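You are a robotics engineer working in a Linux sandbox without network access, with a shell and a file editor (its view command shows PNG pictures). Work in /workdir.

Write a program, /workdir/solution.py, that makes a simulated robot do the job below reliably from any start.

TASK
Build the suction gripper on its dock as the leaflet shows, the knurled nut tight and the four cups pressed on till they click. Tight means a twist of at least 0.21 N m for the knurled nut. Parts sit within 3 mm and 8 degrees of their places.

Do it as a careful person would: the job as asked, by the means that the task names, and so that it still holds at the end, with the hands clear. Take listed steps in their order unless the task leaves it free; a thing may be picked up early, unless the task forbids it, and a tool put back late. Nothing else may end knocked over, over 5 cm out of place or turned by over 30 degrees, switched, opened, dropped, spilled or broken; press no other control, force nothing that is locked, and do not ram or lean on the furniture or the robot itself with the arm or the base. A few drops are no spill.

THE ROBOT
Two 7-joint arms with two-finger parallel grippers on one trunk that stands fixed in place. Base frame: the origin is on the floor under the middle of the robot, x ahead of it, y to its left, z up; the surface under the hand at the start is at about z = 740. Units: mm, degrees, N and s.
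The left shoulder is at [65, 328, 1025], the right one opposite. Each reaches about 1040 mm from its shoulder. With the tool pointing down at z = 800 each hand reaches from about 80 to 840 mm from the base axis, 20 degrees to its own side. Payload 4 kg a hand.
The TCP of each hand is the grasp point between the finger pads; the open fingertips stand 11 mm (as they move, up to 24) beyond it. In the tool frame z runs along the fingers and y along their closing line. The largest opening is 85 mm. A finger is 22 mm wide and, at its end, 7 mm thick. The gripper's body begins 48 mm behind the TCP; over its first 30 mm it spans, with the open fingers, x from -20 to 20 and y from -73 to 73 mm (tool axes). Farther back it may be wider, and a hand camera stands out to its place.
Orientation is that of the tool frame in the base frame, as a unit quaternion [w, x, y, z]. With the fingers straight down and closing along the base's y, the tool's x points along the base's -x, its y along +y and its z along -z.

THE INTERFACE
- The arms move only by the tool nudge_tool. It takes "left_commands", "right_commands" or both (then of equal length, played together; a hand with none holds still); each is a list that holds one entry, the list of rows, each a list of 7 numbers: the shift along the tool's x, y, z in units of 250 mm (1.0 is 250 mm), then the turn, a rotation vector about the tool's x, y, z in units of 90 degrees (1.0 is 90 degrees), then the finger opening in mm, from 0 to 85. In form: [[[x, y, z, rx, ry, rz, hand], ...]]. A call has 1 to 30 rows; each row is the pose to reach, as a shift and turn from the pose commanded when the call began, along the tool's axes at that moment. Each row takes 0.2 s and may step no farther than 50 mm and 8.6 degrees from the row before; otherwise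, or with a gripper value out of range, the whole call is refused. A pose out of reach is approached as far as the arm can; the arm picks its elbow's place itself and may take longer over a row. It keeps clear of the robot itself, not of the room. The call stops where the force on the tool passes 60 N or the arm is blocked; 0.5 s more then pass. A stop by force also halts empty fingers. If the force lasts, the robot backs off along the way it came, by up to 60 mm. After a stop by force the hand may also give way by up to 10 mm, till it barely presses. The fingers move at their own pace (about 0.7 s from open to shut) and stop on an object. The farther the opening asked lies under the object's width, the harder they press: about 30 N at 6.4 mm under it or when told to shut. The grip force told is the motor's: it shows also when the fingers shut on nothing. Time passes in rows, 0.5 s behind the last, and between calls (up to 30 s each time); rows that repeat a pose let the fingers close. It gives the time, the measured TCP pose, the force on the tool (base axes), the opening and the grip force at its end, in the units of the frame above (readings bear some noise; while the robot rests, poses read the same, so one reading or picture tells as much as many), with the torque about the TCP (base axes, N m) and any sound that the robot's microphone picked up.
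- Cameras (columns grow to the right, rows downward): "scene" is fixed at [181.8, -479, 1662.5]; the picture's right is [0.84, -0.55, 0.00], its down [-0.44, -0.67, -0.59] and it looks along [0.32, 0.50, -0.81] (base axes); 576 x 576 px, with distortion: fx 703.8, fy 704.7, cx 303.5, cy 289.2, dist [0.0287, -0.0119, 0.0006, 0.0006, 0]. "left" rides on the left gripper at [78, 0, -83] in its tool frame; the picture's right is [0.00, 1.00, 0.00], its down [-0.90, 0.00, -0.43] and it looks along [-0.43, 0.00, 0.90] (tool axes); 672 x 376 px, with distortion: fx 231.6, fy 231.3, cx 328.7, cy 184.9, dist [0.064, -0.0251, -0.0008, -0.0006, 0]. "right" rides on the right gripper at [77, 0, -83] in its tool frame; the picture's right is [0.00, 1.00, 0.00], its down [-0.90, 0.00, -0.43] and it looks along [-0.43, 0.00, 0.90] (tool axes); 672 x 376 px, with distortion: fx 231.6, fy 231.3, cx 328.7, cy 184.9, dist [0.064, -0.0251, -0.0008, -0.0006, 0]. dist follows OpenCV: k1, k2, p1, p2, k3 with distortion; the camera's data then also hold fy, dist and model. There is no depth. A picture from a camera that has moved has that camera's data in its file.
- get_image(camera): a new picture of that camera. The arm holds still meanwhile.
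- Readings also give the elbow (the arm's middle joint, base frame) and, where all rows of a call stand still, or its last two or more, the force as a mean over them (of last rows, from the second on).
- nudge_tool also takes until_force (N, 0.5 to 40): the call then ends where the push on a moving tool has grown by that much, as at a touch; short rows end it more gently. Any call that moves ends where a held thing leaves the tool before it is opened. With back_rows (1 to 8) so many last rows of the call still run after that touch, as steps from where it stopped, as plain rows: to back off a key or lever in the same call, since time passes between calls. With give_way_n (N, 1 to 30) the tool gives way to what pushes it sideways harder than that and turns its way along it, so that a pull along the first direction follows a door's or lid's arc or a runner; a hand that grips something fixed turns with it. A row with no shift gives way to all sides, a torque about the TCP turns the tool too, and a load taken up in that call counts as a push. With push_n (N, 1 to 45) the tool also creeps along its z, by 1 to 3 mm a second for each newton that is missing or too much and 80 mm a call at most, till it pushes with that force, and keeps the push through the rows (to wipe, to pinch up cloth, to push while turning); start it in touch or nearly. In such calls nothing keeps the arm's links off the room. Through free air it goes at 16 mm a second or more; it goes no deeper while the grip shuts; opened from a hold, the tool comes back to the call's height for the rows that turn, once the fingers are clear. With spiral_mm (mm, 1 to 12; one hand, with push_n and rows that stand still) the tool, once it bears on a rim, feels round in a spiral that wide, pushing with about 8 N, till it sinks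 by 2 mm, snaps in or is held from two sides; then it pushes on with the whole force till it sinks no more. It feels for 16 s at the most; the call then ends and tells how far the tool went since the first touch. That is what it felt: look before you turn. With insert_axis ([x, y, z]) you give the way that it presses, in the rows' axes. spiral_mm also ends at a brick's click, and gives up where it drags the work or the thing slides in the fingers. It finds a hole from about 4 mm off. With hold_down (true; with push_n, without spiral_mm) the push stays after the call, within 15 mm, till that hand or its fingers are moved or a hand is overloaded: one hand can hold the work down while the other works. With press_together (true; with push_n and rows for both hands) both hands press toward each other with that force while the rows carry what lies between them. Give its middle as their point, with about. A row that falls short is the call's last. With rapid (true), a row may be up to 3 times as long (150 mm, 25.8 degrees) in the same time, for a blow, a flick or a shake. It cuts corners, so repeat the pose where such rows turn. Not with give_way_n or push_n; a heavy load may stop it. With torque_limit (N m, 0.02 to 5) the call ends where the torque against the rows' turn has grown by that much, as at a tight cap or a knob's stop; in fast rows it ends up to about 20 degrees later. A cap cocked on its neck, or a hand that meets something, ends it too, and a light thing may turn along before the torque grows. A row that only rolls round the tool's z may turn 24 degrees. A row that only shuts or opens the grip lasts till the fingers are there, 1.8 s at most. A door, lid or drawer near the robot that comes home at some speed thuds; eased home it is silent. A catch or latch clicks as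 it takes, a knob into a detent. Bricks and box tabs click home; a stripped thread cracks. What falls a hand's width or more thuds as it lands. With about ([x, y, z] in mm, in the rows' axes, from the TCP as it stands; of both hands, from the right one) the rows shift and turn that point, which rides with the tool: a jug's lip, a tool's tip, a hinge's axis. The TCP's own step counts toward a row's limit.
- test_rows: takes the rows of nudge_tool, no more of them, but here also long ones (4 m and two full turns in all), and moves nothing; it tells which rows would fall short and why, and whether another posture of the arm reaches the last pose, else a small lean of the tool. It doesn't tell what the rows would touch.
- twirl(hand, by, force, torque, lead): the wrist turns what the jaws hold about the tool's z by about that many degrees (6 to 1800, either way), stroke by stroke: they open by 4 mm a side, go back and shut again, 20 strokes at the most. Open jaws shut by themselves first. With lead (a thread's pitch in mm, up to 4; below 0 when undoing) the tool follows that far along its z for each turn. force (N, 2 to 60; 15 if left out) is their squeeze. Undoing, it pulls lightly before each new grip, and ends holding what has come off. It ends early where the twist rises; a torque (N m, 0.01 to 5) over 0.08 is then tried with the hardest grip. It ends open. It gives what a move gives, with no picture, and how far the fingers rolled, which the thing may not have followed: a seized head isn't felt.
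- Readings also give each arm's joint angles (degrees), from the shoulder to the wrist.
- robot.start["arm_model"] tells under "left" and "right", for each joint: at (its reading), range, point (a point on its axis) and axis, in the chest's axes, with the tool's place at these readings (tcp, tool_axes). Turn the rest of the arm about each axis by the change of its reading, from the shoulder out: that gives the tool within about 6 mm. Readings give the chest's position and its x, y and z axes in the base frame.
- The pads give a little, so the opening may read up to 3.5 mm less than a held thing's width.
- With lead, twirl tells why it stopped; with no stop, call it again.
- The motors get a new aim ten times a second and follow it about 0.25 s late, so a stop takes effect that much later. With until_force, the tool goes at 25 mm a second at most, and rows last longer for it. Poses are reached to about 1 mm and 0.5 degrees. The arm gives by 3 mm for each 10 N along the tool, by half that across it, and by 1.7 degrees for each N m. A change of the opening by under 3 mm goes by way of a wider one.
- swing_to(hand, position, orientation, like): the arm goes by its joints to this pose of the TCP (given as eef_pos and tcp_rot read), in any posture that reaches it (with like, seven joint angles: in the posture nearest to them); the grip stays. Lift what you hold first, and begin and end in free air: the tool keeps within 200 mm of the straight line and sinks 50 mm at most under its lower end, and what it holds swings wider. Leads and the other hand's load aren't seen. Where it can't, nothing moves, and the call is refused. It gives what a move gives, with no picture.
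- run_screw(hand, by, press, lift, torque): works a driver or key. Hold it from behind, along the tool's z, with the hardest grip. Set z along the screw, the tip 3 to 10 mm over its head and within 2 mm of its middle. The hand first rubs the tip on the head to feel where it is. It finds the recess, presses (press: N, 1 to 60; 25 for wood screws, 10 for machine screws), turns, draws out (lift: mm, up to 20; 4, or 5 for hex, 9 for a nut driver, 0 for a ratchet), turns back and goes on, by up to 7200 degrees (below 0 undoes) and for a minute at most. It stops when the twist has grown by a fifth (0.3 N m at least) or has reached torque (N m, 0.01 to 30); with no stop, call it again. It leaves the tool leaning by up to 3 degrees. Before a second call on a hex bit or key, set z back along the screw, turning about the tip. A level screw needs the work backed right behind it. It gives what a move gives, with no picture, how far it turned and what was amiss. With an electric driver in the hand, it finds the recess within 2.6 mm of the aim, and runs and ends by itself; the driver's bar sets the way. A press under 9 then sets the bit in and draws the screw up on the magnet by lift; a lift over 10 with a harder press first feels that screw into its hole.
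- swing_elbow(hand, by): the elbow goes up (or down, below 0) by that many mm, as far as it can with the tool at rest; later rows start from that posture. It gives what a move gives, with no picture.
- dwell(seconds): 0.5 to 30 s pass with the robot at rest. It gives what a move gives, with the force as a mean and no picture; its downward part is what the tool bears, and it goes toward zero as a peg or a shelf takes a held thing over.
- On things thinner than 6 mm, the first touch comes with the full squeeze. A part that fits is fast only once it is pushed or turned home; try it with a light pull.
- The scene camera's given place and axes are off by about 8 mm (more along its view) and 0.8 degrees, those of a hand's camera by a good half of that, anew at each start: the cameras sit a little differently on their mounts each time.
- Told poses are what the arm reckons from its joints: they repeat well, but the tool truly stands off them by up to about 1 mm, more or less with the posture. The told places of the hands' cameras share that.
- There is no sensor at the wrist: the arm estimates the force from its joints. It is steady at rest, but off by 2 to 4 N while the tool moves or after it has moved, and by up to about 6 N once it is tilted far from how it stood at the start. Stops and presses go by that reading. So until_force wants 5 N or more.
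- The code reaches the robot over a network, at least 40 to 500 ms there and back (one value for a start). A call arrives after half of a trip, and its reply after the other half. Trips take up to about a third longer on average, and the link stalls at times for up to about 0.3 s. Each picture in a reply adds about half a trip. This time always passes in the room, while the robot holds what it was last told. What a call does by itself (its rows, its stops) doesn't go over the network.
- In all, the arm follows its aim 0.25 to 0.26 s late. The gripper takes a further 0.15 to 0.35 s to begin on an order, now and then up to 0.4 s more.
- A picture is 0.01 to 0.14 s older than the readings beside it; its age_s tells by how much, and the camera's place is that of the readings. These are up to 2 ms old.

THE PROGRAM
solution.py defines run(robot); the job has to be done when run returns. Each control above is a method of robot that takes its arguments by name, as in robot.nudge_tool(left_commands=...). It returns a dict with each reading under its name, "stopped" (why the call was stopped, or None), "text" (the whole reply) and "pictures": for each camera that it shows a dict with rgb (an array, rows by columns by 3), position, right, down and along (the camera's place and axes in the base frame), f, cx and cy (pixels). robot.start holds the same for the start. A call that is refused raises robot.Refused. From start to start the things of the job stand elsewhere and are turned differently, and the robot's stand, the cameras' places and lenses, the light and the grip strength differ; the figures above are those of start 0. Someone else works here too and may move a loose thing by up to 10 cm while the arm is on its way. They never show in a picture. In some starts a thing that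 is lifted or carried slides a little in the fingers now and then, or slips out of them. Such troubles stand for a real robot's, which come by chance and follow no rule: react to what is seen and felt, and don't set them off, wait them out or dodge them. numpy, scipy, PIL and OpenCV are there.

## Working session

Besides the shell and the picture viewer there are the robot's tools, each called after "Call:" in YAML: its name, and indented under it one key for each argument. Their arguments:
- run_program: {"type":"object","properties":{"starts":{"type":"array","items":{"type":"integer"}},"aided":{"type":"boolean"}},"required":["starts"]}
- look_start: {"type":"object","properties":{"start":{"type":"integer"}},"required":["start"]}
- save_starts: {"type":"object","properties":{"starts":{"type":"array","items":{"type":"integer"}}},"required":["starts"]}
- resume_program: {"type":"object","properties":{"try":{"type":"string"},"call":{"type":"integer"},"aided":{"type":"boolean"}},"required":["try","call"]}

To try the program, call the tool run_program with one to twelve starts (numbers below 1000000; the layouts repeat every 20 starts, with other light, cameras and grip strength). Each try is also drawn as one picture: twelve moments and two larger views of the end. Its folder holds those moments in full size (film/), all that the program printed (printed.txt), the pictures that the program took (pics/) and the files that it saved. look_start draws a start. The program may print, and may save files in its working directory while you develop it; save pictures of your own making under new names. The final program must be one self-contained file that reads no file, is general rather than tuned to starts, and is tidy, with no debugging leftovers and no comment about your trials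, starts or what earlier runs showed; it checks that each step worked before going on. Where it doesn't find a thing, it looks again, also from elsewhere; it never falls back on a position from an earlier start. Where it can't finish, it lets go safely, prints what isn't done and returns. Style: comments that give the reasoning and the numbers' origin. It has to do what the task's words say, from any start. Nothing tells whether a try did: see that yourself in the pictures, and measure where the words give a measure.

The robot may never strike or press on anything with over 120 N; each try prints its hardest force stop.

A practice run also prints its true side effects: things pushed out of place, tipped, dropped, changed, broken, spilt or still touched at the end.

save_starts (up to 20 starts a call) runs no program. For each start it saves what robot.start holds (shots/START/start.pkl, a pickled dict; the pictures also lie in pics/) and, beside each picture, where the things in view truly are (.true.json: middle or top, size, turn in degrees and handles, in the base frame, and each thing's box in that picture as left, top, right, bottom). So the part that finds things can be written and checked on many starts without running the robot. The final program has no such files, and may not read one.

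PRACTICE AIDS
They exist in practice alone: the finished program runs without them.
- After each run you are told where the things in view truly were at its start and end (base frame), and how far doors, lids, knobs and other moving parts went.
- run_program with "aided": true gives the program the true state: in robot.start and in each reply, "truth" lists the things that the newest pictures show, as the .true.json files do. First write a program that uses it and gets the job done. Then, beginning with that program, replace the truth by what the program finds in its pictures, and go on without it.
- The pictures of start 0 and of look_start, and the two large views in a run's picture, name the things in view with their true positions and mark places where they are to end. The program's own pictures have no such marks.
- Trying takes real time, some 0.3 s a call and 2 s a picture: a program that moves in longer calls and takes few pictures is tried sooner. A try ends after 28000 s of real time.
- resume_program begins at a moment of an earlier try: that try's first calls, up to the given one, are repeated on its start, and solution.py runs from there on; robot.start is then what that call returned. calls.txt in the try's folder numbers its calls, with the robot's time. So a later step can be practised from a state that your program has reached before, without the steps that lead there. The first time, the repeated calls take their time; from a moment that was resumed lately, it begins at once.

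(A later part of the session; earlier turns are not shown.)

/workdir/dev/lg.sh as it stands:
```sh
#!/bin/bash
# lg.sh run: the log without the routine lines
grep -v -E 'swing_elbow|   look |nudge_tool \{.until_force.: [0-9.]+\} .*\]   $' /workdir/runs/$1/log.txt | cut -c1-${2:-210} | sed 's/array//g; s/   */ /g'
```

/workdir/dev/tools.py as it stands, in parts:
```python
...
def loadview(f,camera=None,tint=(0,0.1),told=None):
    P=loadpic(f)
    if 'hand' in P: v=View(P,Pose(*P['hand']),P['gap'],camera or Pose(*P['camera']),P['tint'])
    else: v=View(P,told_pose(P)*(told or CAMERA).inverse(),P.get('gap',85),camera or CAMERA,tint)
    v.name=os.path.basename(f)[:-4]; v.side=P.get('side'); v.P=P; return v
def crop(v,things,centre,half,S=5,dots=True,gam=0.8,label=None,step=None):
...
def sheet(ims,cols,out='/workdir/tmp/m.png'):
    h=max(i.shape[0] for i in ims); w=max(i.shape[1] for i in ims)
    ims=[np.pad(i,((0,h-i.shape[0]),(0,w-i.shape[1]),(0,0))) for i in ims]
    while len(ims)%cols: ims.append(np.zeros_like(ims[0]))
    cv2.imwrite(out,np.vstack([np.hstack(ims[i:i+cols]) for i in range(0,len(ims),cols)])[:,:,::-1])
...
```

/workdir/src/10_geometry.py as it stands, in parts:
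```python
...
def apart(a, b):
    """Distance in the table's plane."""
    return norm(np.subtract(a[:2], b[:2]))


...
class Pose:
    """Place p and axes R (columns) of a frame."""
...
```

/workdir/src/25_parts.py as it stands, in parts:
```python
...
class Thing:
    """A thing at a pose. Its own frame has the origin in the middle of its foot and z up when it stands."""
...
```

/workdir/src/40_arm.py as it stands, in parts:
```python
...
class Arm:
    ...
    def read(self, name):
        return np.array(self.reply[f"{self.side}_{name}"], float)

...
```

Call:
run_program:
  starts: [1,2,3,5]
  aided: true

```text
start 1: the program ran to its end; ended at 6345 s after 1853 calls; force stops 0; side effects: none; picture: runs/013_start1/film.png
truly, at the start (base frame, mm): marker sleeve middle [452.0, -37.0, 763.0], turned 19.0 degrees; bumper ring middle [513.0, 180.0, 749.0], turned -94.0 degrees; manifold middle [599.0, 400.0, 756.0], turned -42.0 degrees; stem retainer middle [726.0, 181.0, 749.0], turned -41.0 degrees; bronze filter middle [653.0, -44.0, 749.0], turned -152.0 degrees; cup stem middle [743.0, -461.0, 765.0], turned -55.0 degrees; bronze filter middle [658.0, -317.0, 763.0], turned 41.0 degrees; cup stem middle [739.0, -70.0, 765.0], turned 2.0 degrees; bronze filter middle [738.0, -407.0, 749.0], turned 151.0 degrees; cup stem middle [758.0, -310.0, 765.0], turned 62.0 degrees; bronze filter middle [618.0, -87.0, 759.0], turned 36.0 degrees; cup stem middle [356.0, -163.0, 765.0], turned -156.0 degrees; knurled nut middle [499.0, 44.0, 747.0], turned -115.0 degrees; suction cup middle [730.0, 15.0, 758.0], turned 74.0 degrees; suction cup middle [649.0, -132.0, 758.0], turned -94.0 degrees; suction cup middle [782.0, -234.0,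 758.0], turned -67.0 degrees
truly, at the end (base frame, mm): marker sleeve middle [587.0, -50.0, 785.0], turned 14.0 degrees; bumper ring middle [586.0, -50.0, 817.0], turned -98.0 degrees; manifold middle [587.0, -50.0, 844.0], turned -91.0 degrees; stem retainer middle [587.0, -50.0, 874.0], turned -92.0 degrees; cup stem middle [479.0, -37.0, 750.0], turned -95.0 degrees; cup stem middle [571.0, 173.0, 750.0], turned -124.0 degrees; cup stem middle [585.0, -102.0, 876.0], turned 61.0 degrees; cup stem middle [639.0, -51.0, 876.0], turned -156.0 degrees; knurled nut middle [587.0, -50.0, 892.0], turned -135.0 degrees; suction cup middle [380.0, 153.0, 758.0], turned 42.0 degrees; suction cup middle [638.0, -50.0, 908.0], turned -104.0 degrees; suction cup middle [585.0, 4.0, 885.0], turned -109.0 degrees; suction cup middle [466.0, -410.0, 758.0], turned -45.0 degrees; parts board middle [622.0, -305.0, 751.0], turned -90.0 degrees
Trying again: the cup is not on its seat.
Trying again: the cup does not go on.
Trying again: the cup is not on its seat.
Trying again: the cup is not on its seat.
Trying again: the pictures of the cup do not agree.
Trying again: the pictures of the cup do not agree.
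Trying again: the pictures of the cup do not agree.
Trying again: the pictures of the cup do not agree.
Trying again: the pictures of the cup do not agree.
Trying again: the pictures of the cup do not agree.
Trying again: the pictures of the cup do not agree.
Trying again: the pictures of the cup do not agree.
Trying again: the pictures of the cup do not agree.
Trying again: the pictures of the cup do not agree.
Trying again: the pictures of the cup do not agree.
Trying again: the pictures of the cup do not agree.
Trying again: the pictures of the cup do not agree.
Trying again: the pictures of the cup do not agree.
Trying again: the pictures of the cup do not agree.
Trying again: the pictures of the cup do not agree.
Trying again: the pictures of the cup do not agree.
Trying again: the pictures of the cup do not agree.
Trying again: the pictures of the cup do not agree.
Stopped: the cup could not be brought to its place

start 2: the program ran to its end; ended at 833 s after 284 calls; force stops 0; side effects: none; picture: runs/013_start2/film.png
truly, at the start (base frame, mm): marker sleeve middle [433.0, 136.0, 763.0], turned -98.0 degrees; bumper ring middle [344.0, 34.0, 749.0], turned -99.0 degrees; manifold middle [610.0, 390.0, 756.0], turned 87.0 degrees; stem retainer middle [575.0, 150.0, 749.0], turned -47.0 degrees; bronze filter middle [577.0, -231.0, 763.0], turned 6.0 degrees; cup stem middle [590.0, -96.0, 765.0], turned -100.0 degrees; bronze filter middle [649.0, -385.0, 749.0], turned 15.0 degrees; cup stem middle [333.0, -152.0, 765.0], turned 49.0 degrees; bronze filter middle [555.0, -490.0, 749.0], turned -160.0 degrees; cup stem middle [658.0, -239.0, 765.0], turned 90.0 degrees; bronze filter middle [677.0, -183.0, 749.0], turned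 -158.0 degrees; cup stem middle [390.0, -277.0, 765.0], turned 13.0 degrees; knurled nut middle [355.0, -50.0, 747.0], turned 149.0 degrees; suction cup middle [377.0, -367.0, 758.0], turned 101.0 degrees; suction cup middle [605.0, 8.0, 758.0], turned 86.0 degrees; suction cup middle [495.0, -420.0, 772.0], turned 56.0 degrees
truly, at the end (base frame, mm): marker sleeve middle [487.0, -50.0, 785.0], turned -95.0 degrees; bumper ring middle [488.0, -50.0, 817.0], turned -102.0 degrees; manifold middle [487.0, -50.0, 844.0], turned 89.0 degrees; stem retainer middle [488.0, -49.0, 877.0], turned -92.0 degrees; cup stem middle [486.0, -102.0, 876.0], turned -100.0 degrees; cup stem middle [539.0, -51.0, 876.0], turned 60.0 degrees; cup stem middle [436.0, -49.0, 876.0], turned 89.0 degrees; cup stem middle [488.0, 2.0, 876.0], turned 31.0 degrees; knurled nut middle [487.0, -50.0, 893.0], turned 121.0 degrees; suction cup middle [486.0, -102.0, 908.0], turned 86.0 degrees; suction cup middle [436.0, -49.0, 908.0], turned 120.0 degrees; parts board middle [529.0, -299.0, 751.0], turned -89.0 degrees
Trying again: the filter is not in the fingers as planned.

start 3: the program ran to its end; ended at 860 s after 277 calls; force stops 0; side effects: none; picture: runs/013_start3/film.png
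truly, at the start (base frame, mm): marker sleeve middle [655.0, 161.0, 763.0], turned -149.0 degrees; bumper ring middle [347.0, 26.0, 749.0], turned 56.0 degrees; manifold middle [425.0, 460.0, 756.0], turned -61.0 degrees; stem retainer middle [637.0, 307.0, 749.0], turned -54.0 degrees; bronze filter middle [617.0, -307.0, 749.0], turned 98.0 degrees; cup stem middle [686.0, 76.0, 765.0], turned 42.0 degrees; bronze filter middle [386.0, -198.0, 749.0], turned -70.0 degrees; cup stem middle [710.0, -304.0, 765.0], turned 23.0 degrees; bronze filter middle [581.0, -145.0, 763.0], turned 162.0 degrees; cup stem middle [417.0, -342.0, 765.0], turned 80.0 degrees; bronze filter middle [390.0, -89.0, 749.0], turned 172.0 degrees; cup stem middle [599.0, 54.0, 765.0], turned -115.0 degrees; knurled nut middle [377.0, 172.0, 747.0], turned 95.0 degrees; suction cup middle [567.0, -353.0, 758.0], turned 163.0 degrees; suction cup middle [670.0, -123.0, 758.0], turned 116.0 degrees; suction cup middle [400.0, -275.0, 758.0], turned -8.0 degrees
truly, at the end (base frame, mm): marker sleeve middle [487.0, 100.0, 785.0], turned -150.0 degrees; bumper ring middle [486.0, 100.0, 817.0], turned 55.0 degrees; manifold middle [487.0, 101.0, 844.0], turned -91.0 degrees; stem retainer middle [487.0, 101.0, 877.0], turned -91.0 degrees; cup stem middle [435.0, 102.0, 876.0], turned 41.0 degrees; cup stem middle [487.0, 49.0, 876.0], turned 25.0 degrees; cup stem middle [539.0, 100.0, 876.0], turned 80.0 degrees; cup stem middle [488.0, 152.0, 876.0], turned -115.0 degrees; knurled nut middle [487.0, 100.0, 893.0], turned 64.0 degrees; suction cup middle [435.0, 102.0, 908.0], turned 162.0 degrees; suction cup middle [487.0, 49.0, 908.0], turned 117.0 degrees; suction cup middle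 [488.0, 152.0, 908.0], turned -9.0 degrees; suction cup middle [539.0, 100.0, 908.0], turned -78.0 degrees

start 5: the program ran to its end; ended at 980 s after 324 calls; force stops 0; side effects: none; picture: runs/013_start5/film.png
truly, at the start (base frame, mm): marker sleeve middle [621.0, 51.0, 763.0], turned -112.0 degrees; bumper ring middle [710.0, 100.0, 749.0], turned 153.0 degrees; manifold middle [416.0, 124.0, 756.0], turned -151.0 degrees; stem retainer middle [601.0, 437.0, 749.0], turned -172.0 degrees; bronze filter middle [705.0, 17.0, 749.0], turned -133.0 degrees; cup stem middle [370.0, -106.0, 765.0], turned 103.0 degrees; bronze filter middle [432.0, -51.0, 749.0], turned 13.0 degrees; cup stem middle [486.0, -44.0, 751.0], turned 178.0 degrees; bronze filter middle [675.0, -70.0, 749.0], turned -115.0 degrees; cup stem middle [704.0, -151.0, 765.0], turned -175.0 degrees; bronze filter middle [718.0, -326.0, 749.0], turned -159.0 degrees; cup stem middle [416.0, -231.0, 765.0], turned 79.0 degrees; knurled nut middle [658.0, 190.0, 747.0], turned -65.0 degrees; suction cup middle [730.0, -37.0, 758.0], turned 104.0 degrees; suction cup middle [597.0, -248.0, 772.0], turned -74.0 degrees; suction cup middle [552.0, -371.0, 758.0], turned 146.0 degrees
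truly, at the end (base frame, mm): marker sleeve middle [536.0, 51.0, 785.0], turned -108.0 degrees; bumper ring middle [537.0, 50.0, 817.0], turned 153.0 degrees; manifold middle [537.0, 50.0, 844.0], turned 179.0 degrees; stem retainer middle [537.0, 50.0, 877.0], turned 179.0 degrees; cup stem middle [538.0, 101.0, 876.0], turned 100.0 degrees; cup stem middle [589.0, 48.0, 876.0], turned 40.0 degrees; cup stem middle [536.0, -2.0, 876.0], turned -165.0 degrees; cup stem middle [485.0, 52.0, 876.0], turned 79.0 degrees; knurled nut middle [537.0, 50.0, 893.0], turned -91.0 degrees; suction cup middle [536.0, -2.0, 908.0], turned 150.0 degrees; suction cup middle [538.0, 101.0, 908.0], turned 146.0 degrees; suction cup middle [589.0, 48.0, 908.0], turned -52.0 degrees
```

```bash
cd /workdir; dev/lg.sh 013_start1 170 | grep -n -E 'STEP|PRINT|FAILED|NOT HOME|SEARCH|END' | head -60
```

```text
26: 80.9 c25 ==== STEP 0 ('sleeve', None, 22, 162) real 132
49: 183.3 c63 ==== STEP 1 ('ring', None, 68, 162) real 247
60: 221.3 c79 ==== STEP 2 ('manifold', None, 88, 162) real 295
71: 264.5 c96 ==== STEP 3 ('filter', 0, 92, 120) real 359
81: 297.9 c111 ==== STEP 4 ('filter', 1, 92, 120) real 404
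91: 330.3 c125 ==== STEP 5 ('filter', 2, 92, 120) real 445
101: 362.2 c140 ==== STEP 6 ('filter', 3, 92, 120) real 486
111: 391.0 c154 ==== STEP 7 ('stem', 0, 111.5, 120) real 523
121: 420.9 c168 ==== STEP 8 ('stem', 1, 111.5, 120) real 558
132: 446.9 c181 ==== STEP 9 ('stem', 2, 111.5, 120) real 594
142: 476.9 c195 ==== STEP 10 ('stem', 3, 111.5, 120) real 636
153: 504.9 c209 ==== STEP 11 ('retainer', None, 128, 162) real 675
163: 540.1 c225 ==== STEP 12 ('nut', None, 145.7, 162) real 723
177: 794.7 c243 ==== STEP 13 ('cup', 0, 150, 162) real 1067
189: 823.9 c256 ==== STEP 14 ('cup', 1, 150, 162) real 1108
198: 860.0 c271 NOT HOME cup [ 2.32 -1.09 -2.68 0.2 ] TRUE [586.0, 4.0, 885.0] tilt 5 err [ 1.8 -0.9 22.8]
199: 860.0 c271 SEARCH ['cup']
201: 950.8 c313 PRINT Trying again: the cup is not on its seat.
210: 982.7 c327 LOWER FAILED cup off [ 0.38 -0.03 14.53]
216:1009.8 c335 LOWER FAILED cup off [-2.9 -2.17 13.23]
222:1036.7 c343 LOWER FAILED cup off [-2.97 -1.79 12.41]
223:1036.7 c343 PRINT Trying again: the cup does not go on.
238:1082.8 c364 NOT HOME cup [-1.48 -0.46 0.24 0.07] 
239:1082.8 c364 SEARCH ['cup']
241:1162.6 c398 PRINT Trying again: the cup is not on its seat.
264:1279.6 c439 NOT HOME cup [ 2.18 0.34 -2.77 0.13] TRUE [585.0, 4.0, 885.0] tilt 6 err [ 2.8 -1.1 22.8]
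265:1279.6 c439 SEARCH ['cup']
267:1371.8 c481 PRINT Trying again: the cup is not on its seat.
305:1625.9 c553 PRINT Trying again: the pictures of the cup do not agree.
343:1886.7 c625 PRINT Trying again: the pictures of the cup do not agree.
381:2149.7 c697 PRINT Trying again: the pictures of the cup do not agree.
419:2418.8 c769 PRINT Trying again: the pictures of the cup do not agree.
457:2681.8 c841 PRINT Trying again: the pictures of the cup do not agree.
495:2945.8 c913 PRINT Trying again: the pictures of the cup do not agree.
533:3211.4 c985 PRINT Trying again: the pictures of the cup do not agree.
571:3475.5 c1057 PRINT Trying again: the pictures of the cup do not agree.
609:3738.1 c1129 PRINT Trying again: the pictures of the cup do not agree.
647:4003.0 c1201 PRINT Trying again: the pictures of the cup do not agree.
685:4263.2 c1273 PRINT Trying again: the pictures of the cup do not agree.
723:4524.5 c1345 PRINT Trying again: the pictures of the cup do not agree.
761:4788.8 c1417 PRINT Trying again: the pictures of the cup do not agree.
799:5050.1 c1489 PRINT Trying again: the pictures of the cup do not agree.
837:5310.2 c1561 PRINT Trying again: the pictures of the cup do not agree.
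875:5566.9 c1633 PRINT Trying again: the pictures of the cup do not agree.
913:5821.7 c1705 PRINT Trying again: the pictures of the cup do not agree.
951:6079.2 c1777 PRINT Trying again: the pictures of the cup do not agree.
989:6334.8 c1849 PRINT Trying again: the pictures of the cup do not agree.
990:6334.8 c1849 PRINT Stopped: the cup could not be brought to its place
991:6344.6 c1853 END real 8076 cpu 999
```

View /workdir/runs/013_start1/film.png

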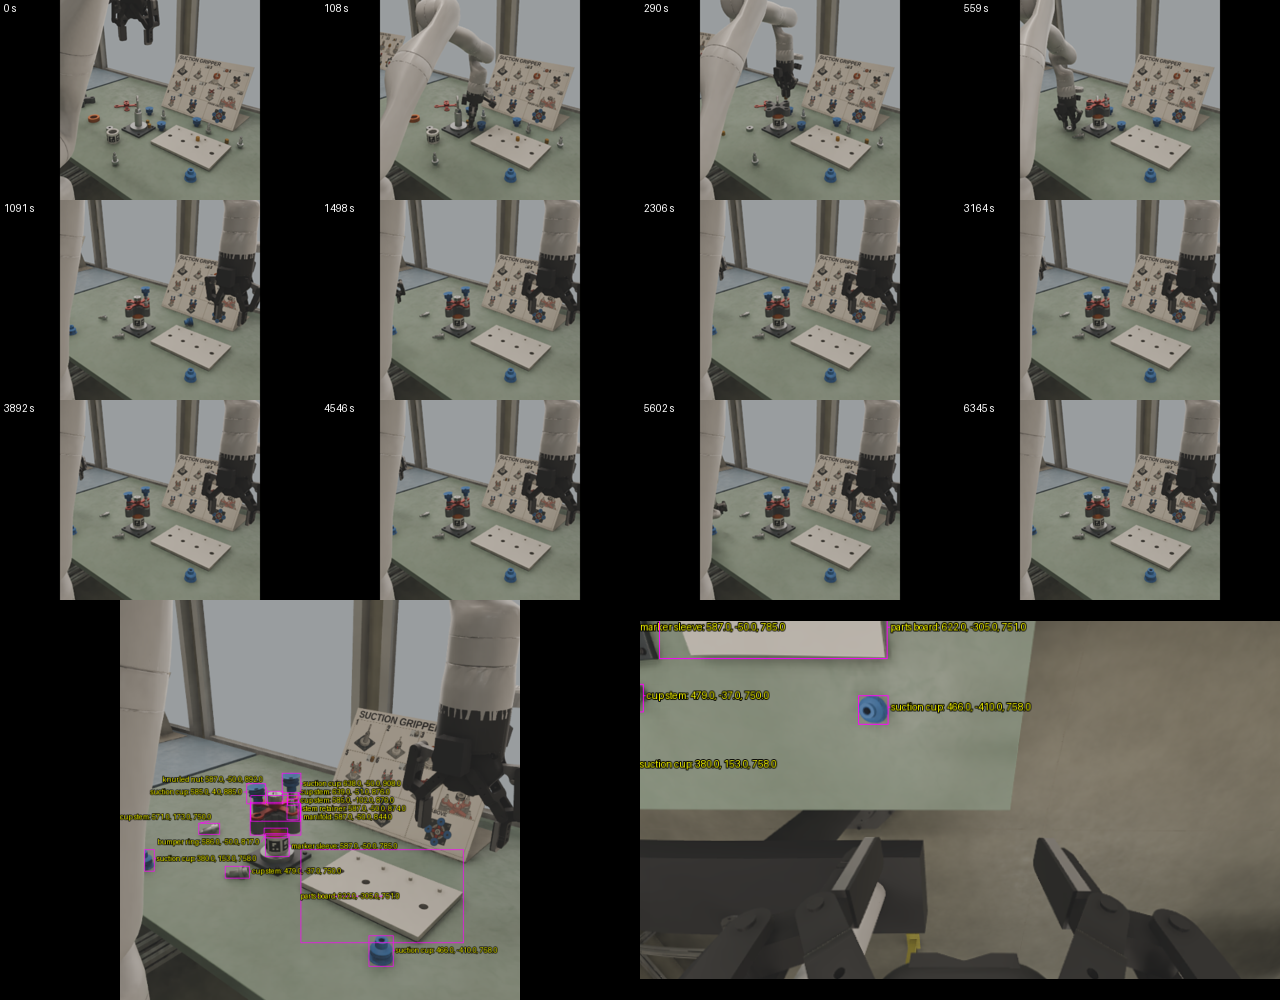

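```bash
cd /workdir && dev/lg.sh 013_start1 200 | sed -n '111,200p'
```

```text
 391.0 c154 ==== STEP 7 ('stem', 0, 111.5, 120) real 523
 391.0 c154 PLAN r stem [ 355.7 -162.4 765. ] t0 c0.7/1.2 y30 l0 w14 tip17.0 -> port 0 +0.0 y30 l0 (2.5s)
 397.5 c156 now stem [ 355.5 -161.8 765. ] tilt 0.0 yaw -0.0 m1.34 moved 0.7 TRUE [356.0, -163.0, 765.0] tilt 0 err [-0.5 1.2 0. ]
 397.5 c156 PLAN r stem [ 355.5 -161.8 765. ] t0 c0.2/0.7 y30 l0 w14 tip17.0 -> port 0 +0.0 y30 l0 (0.3s)
 405.9 c160 in hand 0.3 [ 0.2 -0. 0.1 0.2 0. ] 0.51 [ 0.4 -0. 0.1 -0.4 0. ] 0.49 TRUE [356.0, -163.0, 765.0] tilt 0 err [-0.3 1.2 -0.1]
 413.1 c163 in hand 0.4 [ 0.1 -0. 0.2 -0.2 0. ] 0.62 [-0.4 -0. 1. 0.2 0. ] 0.64 TRUE [638.0, -48.0, 898.0] tilt 0 err [-1.2 1.8 -0.9]
 413.1 c163 seat (([637.7, -47. , 850.3]), ([ 0.1, -0.2, -1.2]), 'yaw 0.5 twist 0.2') s0.57
 417.4 c165 lower stem off [ 0.73 0.11 -0.94]
 420.9 c168 seat (([638. , -46.9, 850.5]), ([ 0.3, -0.1, -1. ]), 'yaw 0.8 twist 0.4') s0.56
 420.9 c168 HOME stem [-0.05 0.4 0.32 0.62] TRUE [639.0, -48.0, 876.0] tilt 0 err [-1. 1.1 0.5]
 420.9 c168 ==== STEP 8 ('stem', 1, 111.5, 120) real 558
 420.9 c168 PLAN r stem [737.9 -68.8 765. ] t0 c2.4/2.8 y30 l12 w14 tip19.2 -> port 1 +0.0 y30 l12 (1.2s)
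 426.0 c170 now retainer [724.1 182.2 748.8] tilt 0.0 yaw 49.4 m1.55 moved 3.0 TRUE [726.0, 181.0, 749.0] tilt 0 err [-1.9 1.2 -0.2]
 426.0 c170 now stem [737.6 -67.9 765. ] tilt 0.0 yaw -0.0 m1.43 moved 1.0 TRUE [739.0, -70.0, 765.0] tilt 0 err [-1.4 2.1 0. ]
 426.0 c170 PLAN r stem [737.6 -67.9 765. ] t0 c1.9/2.3 y30 l12 w14 tip19.2 -> port 1 +0.0 y30 l12 (0.3s)
 434.0 c174 in hand 0.3 [0.1 0. 0. 0.3 0. ] 0.49 [ 0.1 0. -0. 0.4 0. ] 0.48 TRUE [739.0, -70.0, 765.0] tilt 0 err [-1.2 2. 0. ]
 438.6 c176 in hand 0.2 [ 0.1 -0. 0.1 0.1 0. ] 0.59 [-0.3 -0. 1. 0.4 0. ] 0.60 TRUE [586.0, 3.0, 897.0] tilt 0 err [-1.1 1.2 -0.4]
 438.6 c176 seat (([585.2, 4.5, 850.5]), ([-0.1, 0.1, -1. ]), 'yaw 0.8 twist 0.7') s0.57
 442.9 c178 lower stem off [ 0.58 0.26 -0.47]
 446.9 c181 seat (([585.8, 4.4, 850.8]), ([ 0.5, -0.2, -0.7]), 'yaw 0.4 twist 0.3') s0.58
 446.9 c181 HOME stem [-0.83 -0.6 -1.89 0.73] TRUE [586.0, 2.0, 876.0] tilt 0 err [-0.2 2.3 0.5]
 446.9 c181 ==== STEP 9 ('stem', 2, 111.5, 120) real 594
 446.9 c181 PLAN r stem [ 743.1 -459.2 765. ] t0 c2.3/2.5 y30 l12 w14 tip19.2 -> port 2 +0.0 y30 l12 (1.1s)
 453.0 c183 now stem [ 742.2 -459.3 765. ] tilt 0.0 yaw 0.0 m1.38 moved 0.9 TRUE [743.0, -461.0, 765.0] tilt 0 err [-0.8 1.7 0. ]
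 453.0 c183 PLAN r stem [ 742.2 -459.3 765. ] t0 c1.8/2.0 y30 l12 w14 tip19.2 -> port 2 +0.0 y30 l12 (0.4s)
 461.3 c187 in hand 0.7 [ 0.6 0. 0.1 1. -0. ] 0.53 [ 0.7 0. -0.1 1.2 -0. ] 0.52 TRUE [743.0, -461.0, 765.0] tilt 0 err [-0.1 2.1 -0.1]
 469.0 c190 in hand 0.8 [ 0.3 0.1 0.1 -0.4 0. ] 0.47 [-0.1 0.1 1. -0.1 0. ] 0.47 TRUE [533.0, -50.0, 897.0] tilt 0 err [-0.3 1.3 -0.5]
 469.0 c190 seat (([533.9, -48. , 850.6]), ([-0.2, 0.1, -0.9]), 'yaw 0.6 twist 0.5') s0.64
 473.4 c192 lower stem off [-0.13 0.45 -0.57]
 476.9 c195 seat (([533.9, -48. , 850.8]), ([ 0.1, 0.2, -0.7]), 'yaw 0.6 twist 0.4') s0.62
 476.9 c195 HOME stem [-0.66 0.15 -1.9 0.66] TRUE [535.0, -49.0, 876.0] tilt 0 err [-1.3 0.6 0.5]
 476.9 c195 ==== STEP 10 ('stem', 3, 111.5, 120) real 636
 476.9 c195 PLAN r stem [ 757.6 -307.4 765. ] t0 c2.3/2.5 y30 l12 w14 tip19.2 -> port 3 +0.0 y30 l12 (0.4s)
 481.6 c197 now stem [ 757.2 -307.3 765. ] tilt 0.0 yaw -0.0 m1.47 moved 0.4 TRUE [758.0, -310.0, 765.0] tilt 0 err [-0.8 2.7 0. ]
 481.6 c197 PLAN r stem [ 757.2 -307.3 765. ] t0 c1.8/2.0 y30 l12 w14 tip19.2 -> port 3 +0.0 y30 l12 (0.5s)
 490.1 c201 in hand 0.7 [ 0.3 -0. 0. 0.5 0. ] 0.47 [ 0.4 -0. -0.1 0.6 0. ] 0.47 TRUE [758.0, -310.0, 765.0] tilt 0 err [-0.3 2.7 -0. ]
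 496.8 c204 in hand 0.8 [ 0.2 0. 0.1 -0.1 -0. ] 0.52 [-0.1 0.1 1. -0. -0. ] 0.54 TRUE [587.0, -101.0, 897.0] tilt 0 err [-0.4 1.7 -0.2]
 496.8 c204 seat (([586.4, -99.8, 850.4]), ([ 0.1, 0.1, -1.1]), 'yaw 0.4 twist 0.3') s0.60
 501.3 c206 lower stem off [ 0.52 0.25 -0.04]
 502.8 c207 nudge_tool {} [ 583.3 -101.6 891.6] F [-0.4 -1. 0.4] gap 24.4 j [26 36 5 88 -6 45 12] {'heard': 'thud, thud, thud'} 
 504.9 c209 seat (([ 585. , -100.1, 851.6]), ([-0.9, -0.3, 0.1]), 'yaw -1.0 twist -1.2') s0.51
 504.9 c209 HOME stem [-0.02 -0.09 0.3 0.57] TRUE [586.0, -102.0, 876.0] tilt 0 err [-0.9 2. 0.5]
 504.9 c209 ==== STEP 11 ('retainer', None, 128, 162) real 675
 504.9 c209 PLAN l retainer [724.1 182.2 748.8] t0 c1.9/2.9 y4 l0 w28 tip6.2 -> port None +0.0 y-46 l0 (0.2s)
 515.2 c213 now retainer [726.4 181.7 748.8] tilt 0.0 yaw 49.3 m1.44 moved 2.4 TRUE [726.0, 181.0, 749.0] tilt 0 err [ 0.4 0.7 -0.2]
 515.2 c213 PLAN l retainer [726.4 181.7 748.8] t0 c2.5/3.5 y4 l12 w28 tip8.3 -> port None +0.0 y-46 l12 (0.0s)
 523.2 c217 in hand 1.4 [-0.8 -0.1 0.7 -0.7 0. ] 0.55 [-1. -0.1 1. -0.4 0.1] 0.56 TRUE [725.0, 182.0, 749.0] tilt 0 err [ 0.6 0.6 -0.9]
 529.7 c220 in hand 1.4 [-0.1 -0.1 -0.1 1.1 0. ] 0.64 [-0.1 -0.1 -0.2 1. 0. ] 0.63 TRUE [585.0, -49.0, 923.0] tilt 0 err [ 1.3 -0. -0.4]
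 529.7 c220 seat (([588. , -50.1, 868.2]), ([ 2. , -2. , 0.2]), 'yaw -1.2 twist -1.5') s0.54
 536.6 c222 lower retainer off [-0.07 0.45 -0.5 ]
 540.1 c225 seat (([588.5, -50.5, 868. ]), ([ 0.6, -0.4, 0. ]), 'yaw -1.2 twist -1.6') s0.39
 540.1 c225 HOME retainer [ 0.1 0.25 -0.01 0.45] TRUE [587.0, -50.0, 874.0] tilt 6 err [ 1.6 -0.6 2.8]
 540.1 c225 ==== STEP 12 ('nut', None, 145.7, 162) real 723
 540.1 c225 PLAN r nut [497.8 44.2 747.3] t0 c1.7/2.0 y20 l0 w31 tip3.3 -> port None +0.0 y20 l0 (0.2s)
 551.3 c228 now nut [498.5 45.1 747.3] tilt 0.0 yaw 0.0 m1.50 moved 1.1 TRUE [499.0, 44.0, 747.0] tilt 0 err [-0.5 1.1 0.3]
 551.3 c228 PLAN r nut [498.5 45.1 747.3] t0 c1.0/1.3 y20 l0 w31 tip3.3 -> port None +0.0 y20 l0 (0.2s)
 559.3 c232 in hand 1.0 [-0.3 -0.1 0.1 0.1 -0. ] 0.61 [-0.4 -0.1 0.3 -0.1 -0. ] 0.62 TRUE [499.0, 43.0, 748.0] tilt 0 err [-0.6 1.7 -0.8]
 563.3 c234 in hand 1.3 [-0.2 0.1 0.2 -0.6 -0. ] 0.55 [-0.4 0.1 0.5 -0.9 -0. ] 0.59 TRUE [589.0, -52.0, 921.0] tilt 0 err [-0.3 1.9 -1. ]
 563.3 c234 seat (([587. , -48.8, 884.6]), ([-1.6, 1.8, -1.1]), 'yaw -2.7 twist -3.2') s0.36
 567.5 c236 lower nut off [-0.58 0.84 9.99]
 631.5 c237 twirl {'by': 1080} [586.1 -48.4 919.7] F [0.1 1.3 0.6] gap 45.2 j [ 44 47 36 64 -27 76 -161] {'fingers rolled': 890.0, 'strokes': 6} 
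 692.6 c238 twirl {'by': 1080} [585.5 -48.6 916.7] F [ 0.7 -0.8 0.7] gap 45.2 j [ 44 47 35 64 -26 75 -162] {'fingers rolled': 720.0, 'strokes': 5} 
 753.5 c239 twirl {'by': 1080} [586. -48.3 914.2] F [0.1 0.6 0.2] gap 45.2 j [ 44 48 35 63 -25 76 -162] {'fingers rolled': 720.0, 'strokes': 5} 
 791.1 c240 twirl {'by': 1080} [586. -48.4 913.5] F [1.1 0.5 0. ] gap 45.6 j [ 28 45 0 63 0 72 -30] {'fingers rolled': 193.0, 'strokes': 4} the twist at the wrist rose to the torque aske
 794.7 c243 seat (([586. , -49.3, 885.2]), ([-1.1, -0.4, -0.5]), 'yaw -1.8 twist -2.3') s0.45
 794.7 c243 HOME nut [ 0.14 1.48 -2.17 0.63] TRUE [587.0, -50.0, 892.0] tilt 0 err [-1. 0.6 1. ]
 794.7 c243 ==== STEP 13 ('cup', 0, 150, 162) real 1067
 794.7 c243 PLAN r cup [ 648.6 -130.3 757.8] t0 c2.6/3.1 y-20 l-12 w41 tip22.0 -> port 0 +0.0 y-30 l-12 (1.5s)
 800.7 c245 now cup [728.5 15.4 757.8] tilt 0.0 yaw 0.0 m1.58 moved 3.7 TRUE [730.0, 15.0, 758.0] tilt 0 err [-1.5 0.4 -0.2]
 800.7 c245 now cup [ 648.7 -130.6 757.8] tilt 0.0 yaw 0.0 m1.63 moved 0.3 TRUE [649.0, -132.0, 758.0] tilt 0 err [-0.3 1.4 -0.2]
 800.7 c245 PLAN r cup [ 648.7 -130.6 757.8] t0 c1.9/2.5 y-20 l-12 w41 tip22.0 -> port 0 +0.0 y-30 l-12 (0.2s)
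 810.2 c249 in hand 0.6 [ 0.4 0. 0.3 -0.3 0. ] 0.48 [ 0.5 0. 0.5 -1.3 -0. ] 0.47 TRUE [649.0, -132.0, 758.0] tilt 0 err [-0.2 0.8 -0.6]
 814.1 c251 in hand 0.9 [-0.2 0.1 0.2 -0.1 -0. ] 0.56 [-0.3 0.1 0.3 -0.1 -0. ] 0.56 TRUE [638.0, -51.0, 932.0] tilt 1 err [-0.5 0.7 -0.7]
 814.1 c251 seat (([637.4, -50. , 889.5]), ([-0.5, 1. , -0.5]), 'yaw -1.1 twist -1.3') s0.54
 819.1 c253 nudge_tool {'until_force': 8.0} [640.4 -50.9 934.6] F [-1.9 -0.1 5.1] gap 40.0 j [ 22 61 2 27 -11 100 -52] {'heard': 'snap'} 
 819.1 c253 lower cup off [ 0.05 -0.11 -0.21]
 823.9 c256 seat (([637.4, -50.5, 888.9]), ([ 0.1, -0.1, -1.1]), 'yaw -1.3 twist -1.5') s0.49
 823.9 c256 HOME cup [0.79 0.53 1.86 0.68] TRUE [638.0, -51.0, 908.0] tilt 1 err [-0.5 0.4 -0.2]
 823.9 c256 ==== STEP 14 ('cup', 1, 150, 162) real 1108
 823.9 c256 PLAN l cup [728.5 15.4 757.8] t0 c3.0/3.4 y-10 l12 w41 tip22.0 -> port 1 +0.0 y-10 l12 (1.1s)
 836.0 c259 now cup [731.2 15.7 757.8] tilt 0.0 yaw 0.0 m1.47 moved 2.6 TRUE [730.0, 15.0, 758.0] tilt 0 err [ 1.2 0.7 -0.2]
 836.0 c259 PLAN l cup [731.2 15.7 757.8] t0 c2.3/2.7 y-10 l12 w41 tip22.0 -> port 1 +0.0 y-10 l12 (0.5s)
 845.7 c263 in hand 0.5 [-0.1 -0.2 -0.1 -0.1 0. ] 0.39 [-0.1 -0.2 -0.2 -0.2 0. ] 0.39 TRUE [730.0, 16.0, 758.0] tilt 1 err [ 1. -0.2 -0.2]
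 850.0 c265 in hand 0.7 [-0.1 -0.1 0. -0.3 0. ] 0.51 [-0.1 -0.1 0.1 -0.5 0. ] 0.53 TRUE [585.0, 3.0, 931.0] tilt 1 err [1.2 0.4 0.5]
 850.0 c265 seat (([587.9, 3.1, 890.4]), ([1.2, 0.5, 0.4]), 'yaw -0.9 twist -1.1') s0.38
 856.1 c268 lower cup off [ 0.02 -0.19 -2.91]
 860.0 c271 seat (([587.8, 3.1, 890.3]), ([-0. , -0.2, 0.3]), 'yaw -0.7 twist -0.9') s0.43
 860.0 c271 NOT HOME cup [ 2.32 -1.09 -2.68 0.2 ] TRUE [586.0, 4.0, 885.0] tilt 5 err [ 1.8 -0.9 22.8]
 860.0 c271 SEARCH ['cup']
 950.8 c313 now cup [515.6 -9.1 757.8] tilt 0.0 yaw 0.0 m1.31 moved 130.0 
```

```bash
cd /workdir && cat dev/h1.py dev/h3.py dev/tools.py; ls runs/013_start1 | head -20; ls runs/013_start1/film
```

```text
exec(open('/workdir/dev/tools.py').read())
run=sys.argv[1]; ims=[]
for n in sys.argv[2:]:
    v=loadview(f'/workdir/runs/{run}/v{int(n):03d}.pkl'); P=v.P
    if P['held']:
        k,p,R,c,w=P['held']; pose=v.hand*Pose(p,R); cen=pose(SHAPES[k].middle); th=[(SHAPES[k],pose)]
    else:
        cen=v.hand((0,0,80)); th=[]
    ims+=[crop(v,th,cen,60,S=3.3,dots=d,label=v.name,gam=0.7) for d in (False,True)][:2 if th else 1]
sheet(ims,4)
exec(open('/workdir/dev/tools.py').read())
# h3.py run kind half views...: crops round the known things of a kind
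run,kind,half=sys.argv[1],sys.argv[2],int(sys.argv[3]); ims=[]
st=pickle.load(open(f'/workdir/runs/{run}/state00.pkl','rb'))
for n in sys.argv[4:]:
    v=loadview(f'/workdir/runs/{run}/v{int(n):03d}.pkl'); P=v.P
    th=[Thing(k,Pose(p,R)) for k,p,R in P['things']]
    if int(n)<9:
        a=st['arms'][P['side']=='right']; v.adjust(Pose(*a['camera']),a['tint']); th=[Thing(k,Pose(*p)) for k,p,m in st['things']]
    t=min((t for t in th if t.kind==kind),key=lambda t:apart(t.middle,v.hand.p))
    ims.append(crop(v,[(u.solid,u.pose) for u in th if apart(u.middle,t.middle)<120],t.middle,half,S=250/half,label=v.name,gam=0.7))
sheet(ims,3)
import glob,pickle,json,sys,os,time
SRC=''.join(open(f).read()+'\n\n' for f in sorted(glob.glob('/workdir/src/*.py')))
exec(compile(SRC,'src','exec'))
np.set_printoptions(precision=2,suppress=True,linewidth=200)
def loadpic(f):
    if f.endswith('.png'):
        P=json.load(open(f[:-4]+'.json')); P['rgb']=cv2.imread(f)[:,:,::-1].copy(); return P
    d=pickle.load(open(f,'rb')); d=d if 'rgb' in d else list(d['pictures'].values())[0]
    if d['rgb'].ndim<3: d['rgb']=cv2.imdecode(d['rgb'],1)
    return d
def loadview(f,camera=None,tint=(0,0.1),told=None):
    P=loadpic(f)
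    if 'hand' in P: v=View(P,Pose(*P['hand']),P['gap'],camera or Pose(*P['camera']),P['tint'])
    else: v=View(P,told_pose(P)*(told or CAMERA).inverse(),P.get('gap',85),camera or CAMERA,tint)
    v.name=os.path.basename(f)[:-4]; v.side=P.get('side'); v.P=P; return v
def crop(v,things,centre,half,S=5,dots=True,gam=0.8,label=None,step=None):
    c=np.round(v.project(np.array(centre,float))).astype(int)
    M=np.array([[S,0,-S*(c[0]-half)],[0,S,-S*(c[1]-half)]],float); n=int(2*half*S)
    im=cv2.warpAffine(v.rgb,M,(n,n),flags=cv2.INTER_CUBIC); im=(255*(im/255.)**gam).astype(np.uint8)
    if dots:
        for sol,pose in things:
            p,_=sol.visible_edges(pose.local(v.eye),step or norm(v.eye-pose.p)/v.focal[0]*2.5)
            for u in (v.project(pose(p))-(c-half))*S:
                cv2.circle(im,(int(u[0]*16),int(u[1]*16)),14,(255,0,255),-1,cv2.LINE_AA,4)
    if label: cv2.putText(im,str(label),(3,14),0,0.5,(255,255,0),1)
    return im
def sheet(ims,cols,out='/workdir/tmp/m.png'):
    h=max(i.shape[0] for i in ims); w=max(i.shape[1] for i in ims)
    ims=[np.pad(i,((0,h-i.shape[0]),(0,w-i.shape[1]),(0,0))) for i in ims]
    while len(ims)%cols: ims.append(np.zeros_like(ims[0]))
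    cv2.imwrite(out,np.vstack([np.hstack(ims[i:i+cols]) for i in range(0,len(ims),cols)])[:,:,::-1])
def survey_views(s):
    fs=sorted(glob.glob('/workdir/runs/0%s_start%d/v*.pkl'%('09' if s<10 else '10',s)))
    return [loadview(f,told=CAMERA.shifted((-2.45,0.7,3.85)) if s==18 and i<4 else None) for i,f in enumerate(fs)]
def truth(s):
    return json.load(open('/workdir/runs/0%s_start%d/truth.json'%('09' if s<10 else '10',s)))
AB={'marker sleeve':'sleeve','bumper ring':'ring','manifold':'manifold','stem retainer':'retainer','bronze filter':'filter','cup stem':'stem','knurled nut':'nut','suction cup':'cup'}
calls.txt
film
film.png
log.txt
pics
printed.txt
solution.py
state00.pkl
state01.pkl
state02.pkl
state03.pkl
state04.pkl
state05.pkl
state06.pkl
state07.pkl
state08.pkl
state09.pkl
state10.pkl
state11.pkl
state12.pkl
00_0s.png
01_108s.png
02_290s.png
03_559s.png
04_1091s.png
05_1498s.png
06_2306s.png
07_3164s.png
08_3892s.png
09_4546s.png
10_5602s.png
11_6345s.png
```

```bash
cd /workdir && grep -E ' c(16[3-8]|17[7-9]|19[1-3]|20[4-9]) ' runs/013_start1/log.txt | cut -c1-250 | sed 's/array//g; s/   */ /g'; sed -n '203,210p' runs/013_start1/calls.txt | cut -c1-300
```

```text
 413.1 c163 look v050 right [636.82 -46.2 913.94] gap 14.0
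 413.1 c163 in hand 0.4 [ 0.1 -0. 0.2 -0.2 0. ] 0.62 [-0.4 -0. 1. 0.2 0. ] 0.64 TRUE [638.0, -48.0, 898.0] tilt 0 err [-1.2 1.8 -0.9]
 413.1 c163 seat (([637.7, -47. , 850.3]), ([ 0.1, -0.2, -1.2]), 'yaw 0.5 twist 0.2') s0.57
 417.4 c165 nudge_tool {'until_force': 8.0} [638.3 -47.8 891.9] F [-0.4 -1. 3.5] gap 14.0 j [28 53 5 50 -4 76 6] 
 417.4 c165 lower stem off [ 0.73 0.11 -0.94]
 420.9 c168 look v051 right [638.25 -47.13 960.72] gap 24.8
 420.9 c168 seat (([638. , -46.9, 850.5]), ([ 0.3, -0.1, -1. ]), 'yaw 0.8 twist 0.4') s0.56
 420.9 c168 HOME stem [-0.05 0.4 0.32 0.62] TRUE [639.0, -48.0, 876.0] tilt 0 err [-1. 1.1 0.5]
 420.9 c168 ==== STEP 8 ('stem', 1, 111.5, 120) real 558
 420.9 c168 PLAN r stem [737.9 -68.8 765. ] t0 c2.4/2.8 y30 l12 w14 tip19.2 -> port 1 +0.0 y30 l12 (1.2s)
 442.9 c178 nudge_tool {'until_force': 8.0} [582.6 2.5 893.5] F [-0.4 0. 3.5] gap 13.6 j [35 41 5 76 -3 51 -1] 
 442.9 c178 lower stem off [ 0.58 0.26 -0.47]
 473.4 c192 nudge_tool {'until_force': 8.0} [530.3 -50.1 893.8] F [0. 0.5 3.3] gap 14.0 j [35 33 6 93 -5 43 4] 
 473.4 c192 lower stem off [-0.13 0.45 -0.57]
 496.8 c204 look v062 right [ 583.17 -101.26 914.69] gap 14.0
 496.8 c204 in hand 0.8 [ 0.2 0. 0.1 -0.1 -0. ] 0.52 [-0.1 0.1 1. -0. -0. ] 0.54 TRUE [587.0, -101.0, 897.0] tilt 0 err [-0.4 1.7 -0.2]
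 496.8 c204 seat (([586.4, -99.8, 850.4]), ([ 0.1, 0.1, -1.1]), 'yaw 0.4 twist 0.3') s0.60
 501.3 c206 nudge_tool {'until_force': 8.0} [ 583. -102.1 893.3] F [-0.3 -0.4 2. ] gap 14.0 j [26 35 5 88 -6 46 12] 
 501.3 c206 lower stem off [ 0.52 0.25 -0.04]
 502.8 c207 nudge_tool {} [ 583.3 -101.6 891.6] F [-0.4 -1. 0.4] gap 24.4 j [26 36 5 88 -6 45 12] {'heard': 'thud, thud, thud'} 
 504.9 c209 look v063 right [ 582.72 -101.61 961.99] gap 24.4
 504.9 c209 seat (([ 585. , -100.1, 851.6]), ([-0.9, -0.3, 0.1]), 'yaw -1.0 twist -1.2') s0.51
 504.9 c209 HOME stem [-0.02 -0.09 0.3 0.57] TRUE [586.0, -102.0, 876.0] tilt 0 err [-0.9 2. 0.5]
 504.9 c209 ==== STEP 11 ('retainer', None, 128, 162) real 675
 504.9 c209 PLAN l retainer [724.1 182.2 748.8] t0 c1.9/2.9 y4 l0 w28 tip6.2 -> port None +0.0 y-46 l0 (0.2s)
203 496.8 s nudge_tool
204 497.1 s get_image
205 499.3 s nudge_tool
206 501.3 s nudge_tool
207 502.8 s nudge_tool
208 504.9 s nudge_tool
209 505.2 s get_image
210 510.2 s nudge_tool
```

```bash
cd /workdir && cat > dev/h5.py <<'E'
exec(open('/workdir/dev/tools.py').read())
# h5.py run half dots views...: crops round the gripper on the dock
run,half,dots=sys.argv[1],int(sys.argv[2]),int(sys.argv[3]); ims=[]
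for n in sys.argv[4:]:
    v=loadview(f'/workdir/runs/{run}/v{int(n):03d}.pkl'); P=v.P
    th=[Thing(k,Pose(p,R)) for k,p,R in P['things']]
    d=next(t for t in th if t.kind=='dock')
    ims.append(crop(v,[(u.solid,u.pose) for u in th if apart(u.middle,d.middle)<80],d.pose((0,0,125)),half,S=250/half,label=v.name,gam=0.7,dots=bool(dots)))
sheet(ims,min(3,len(ims)))
E
python3 dev/h5.py 013_start1 110 0 59 62 63
```

```text
(no output)
```

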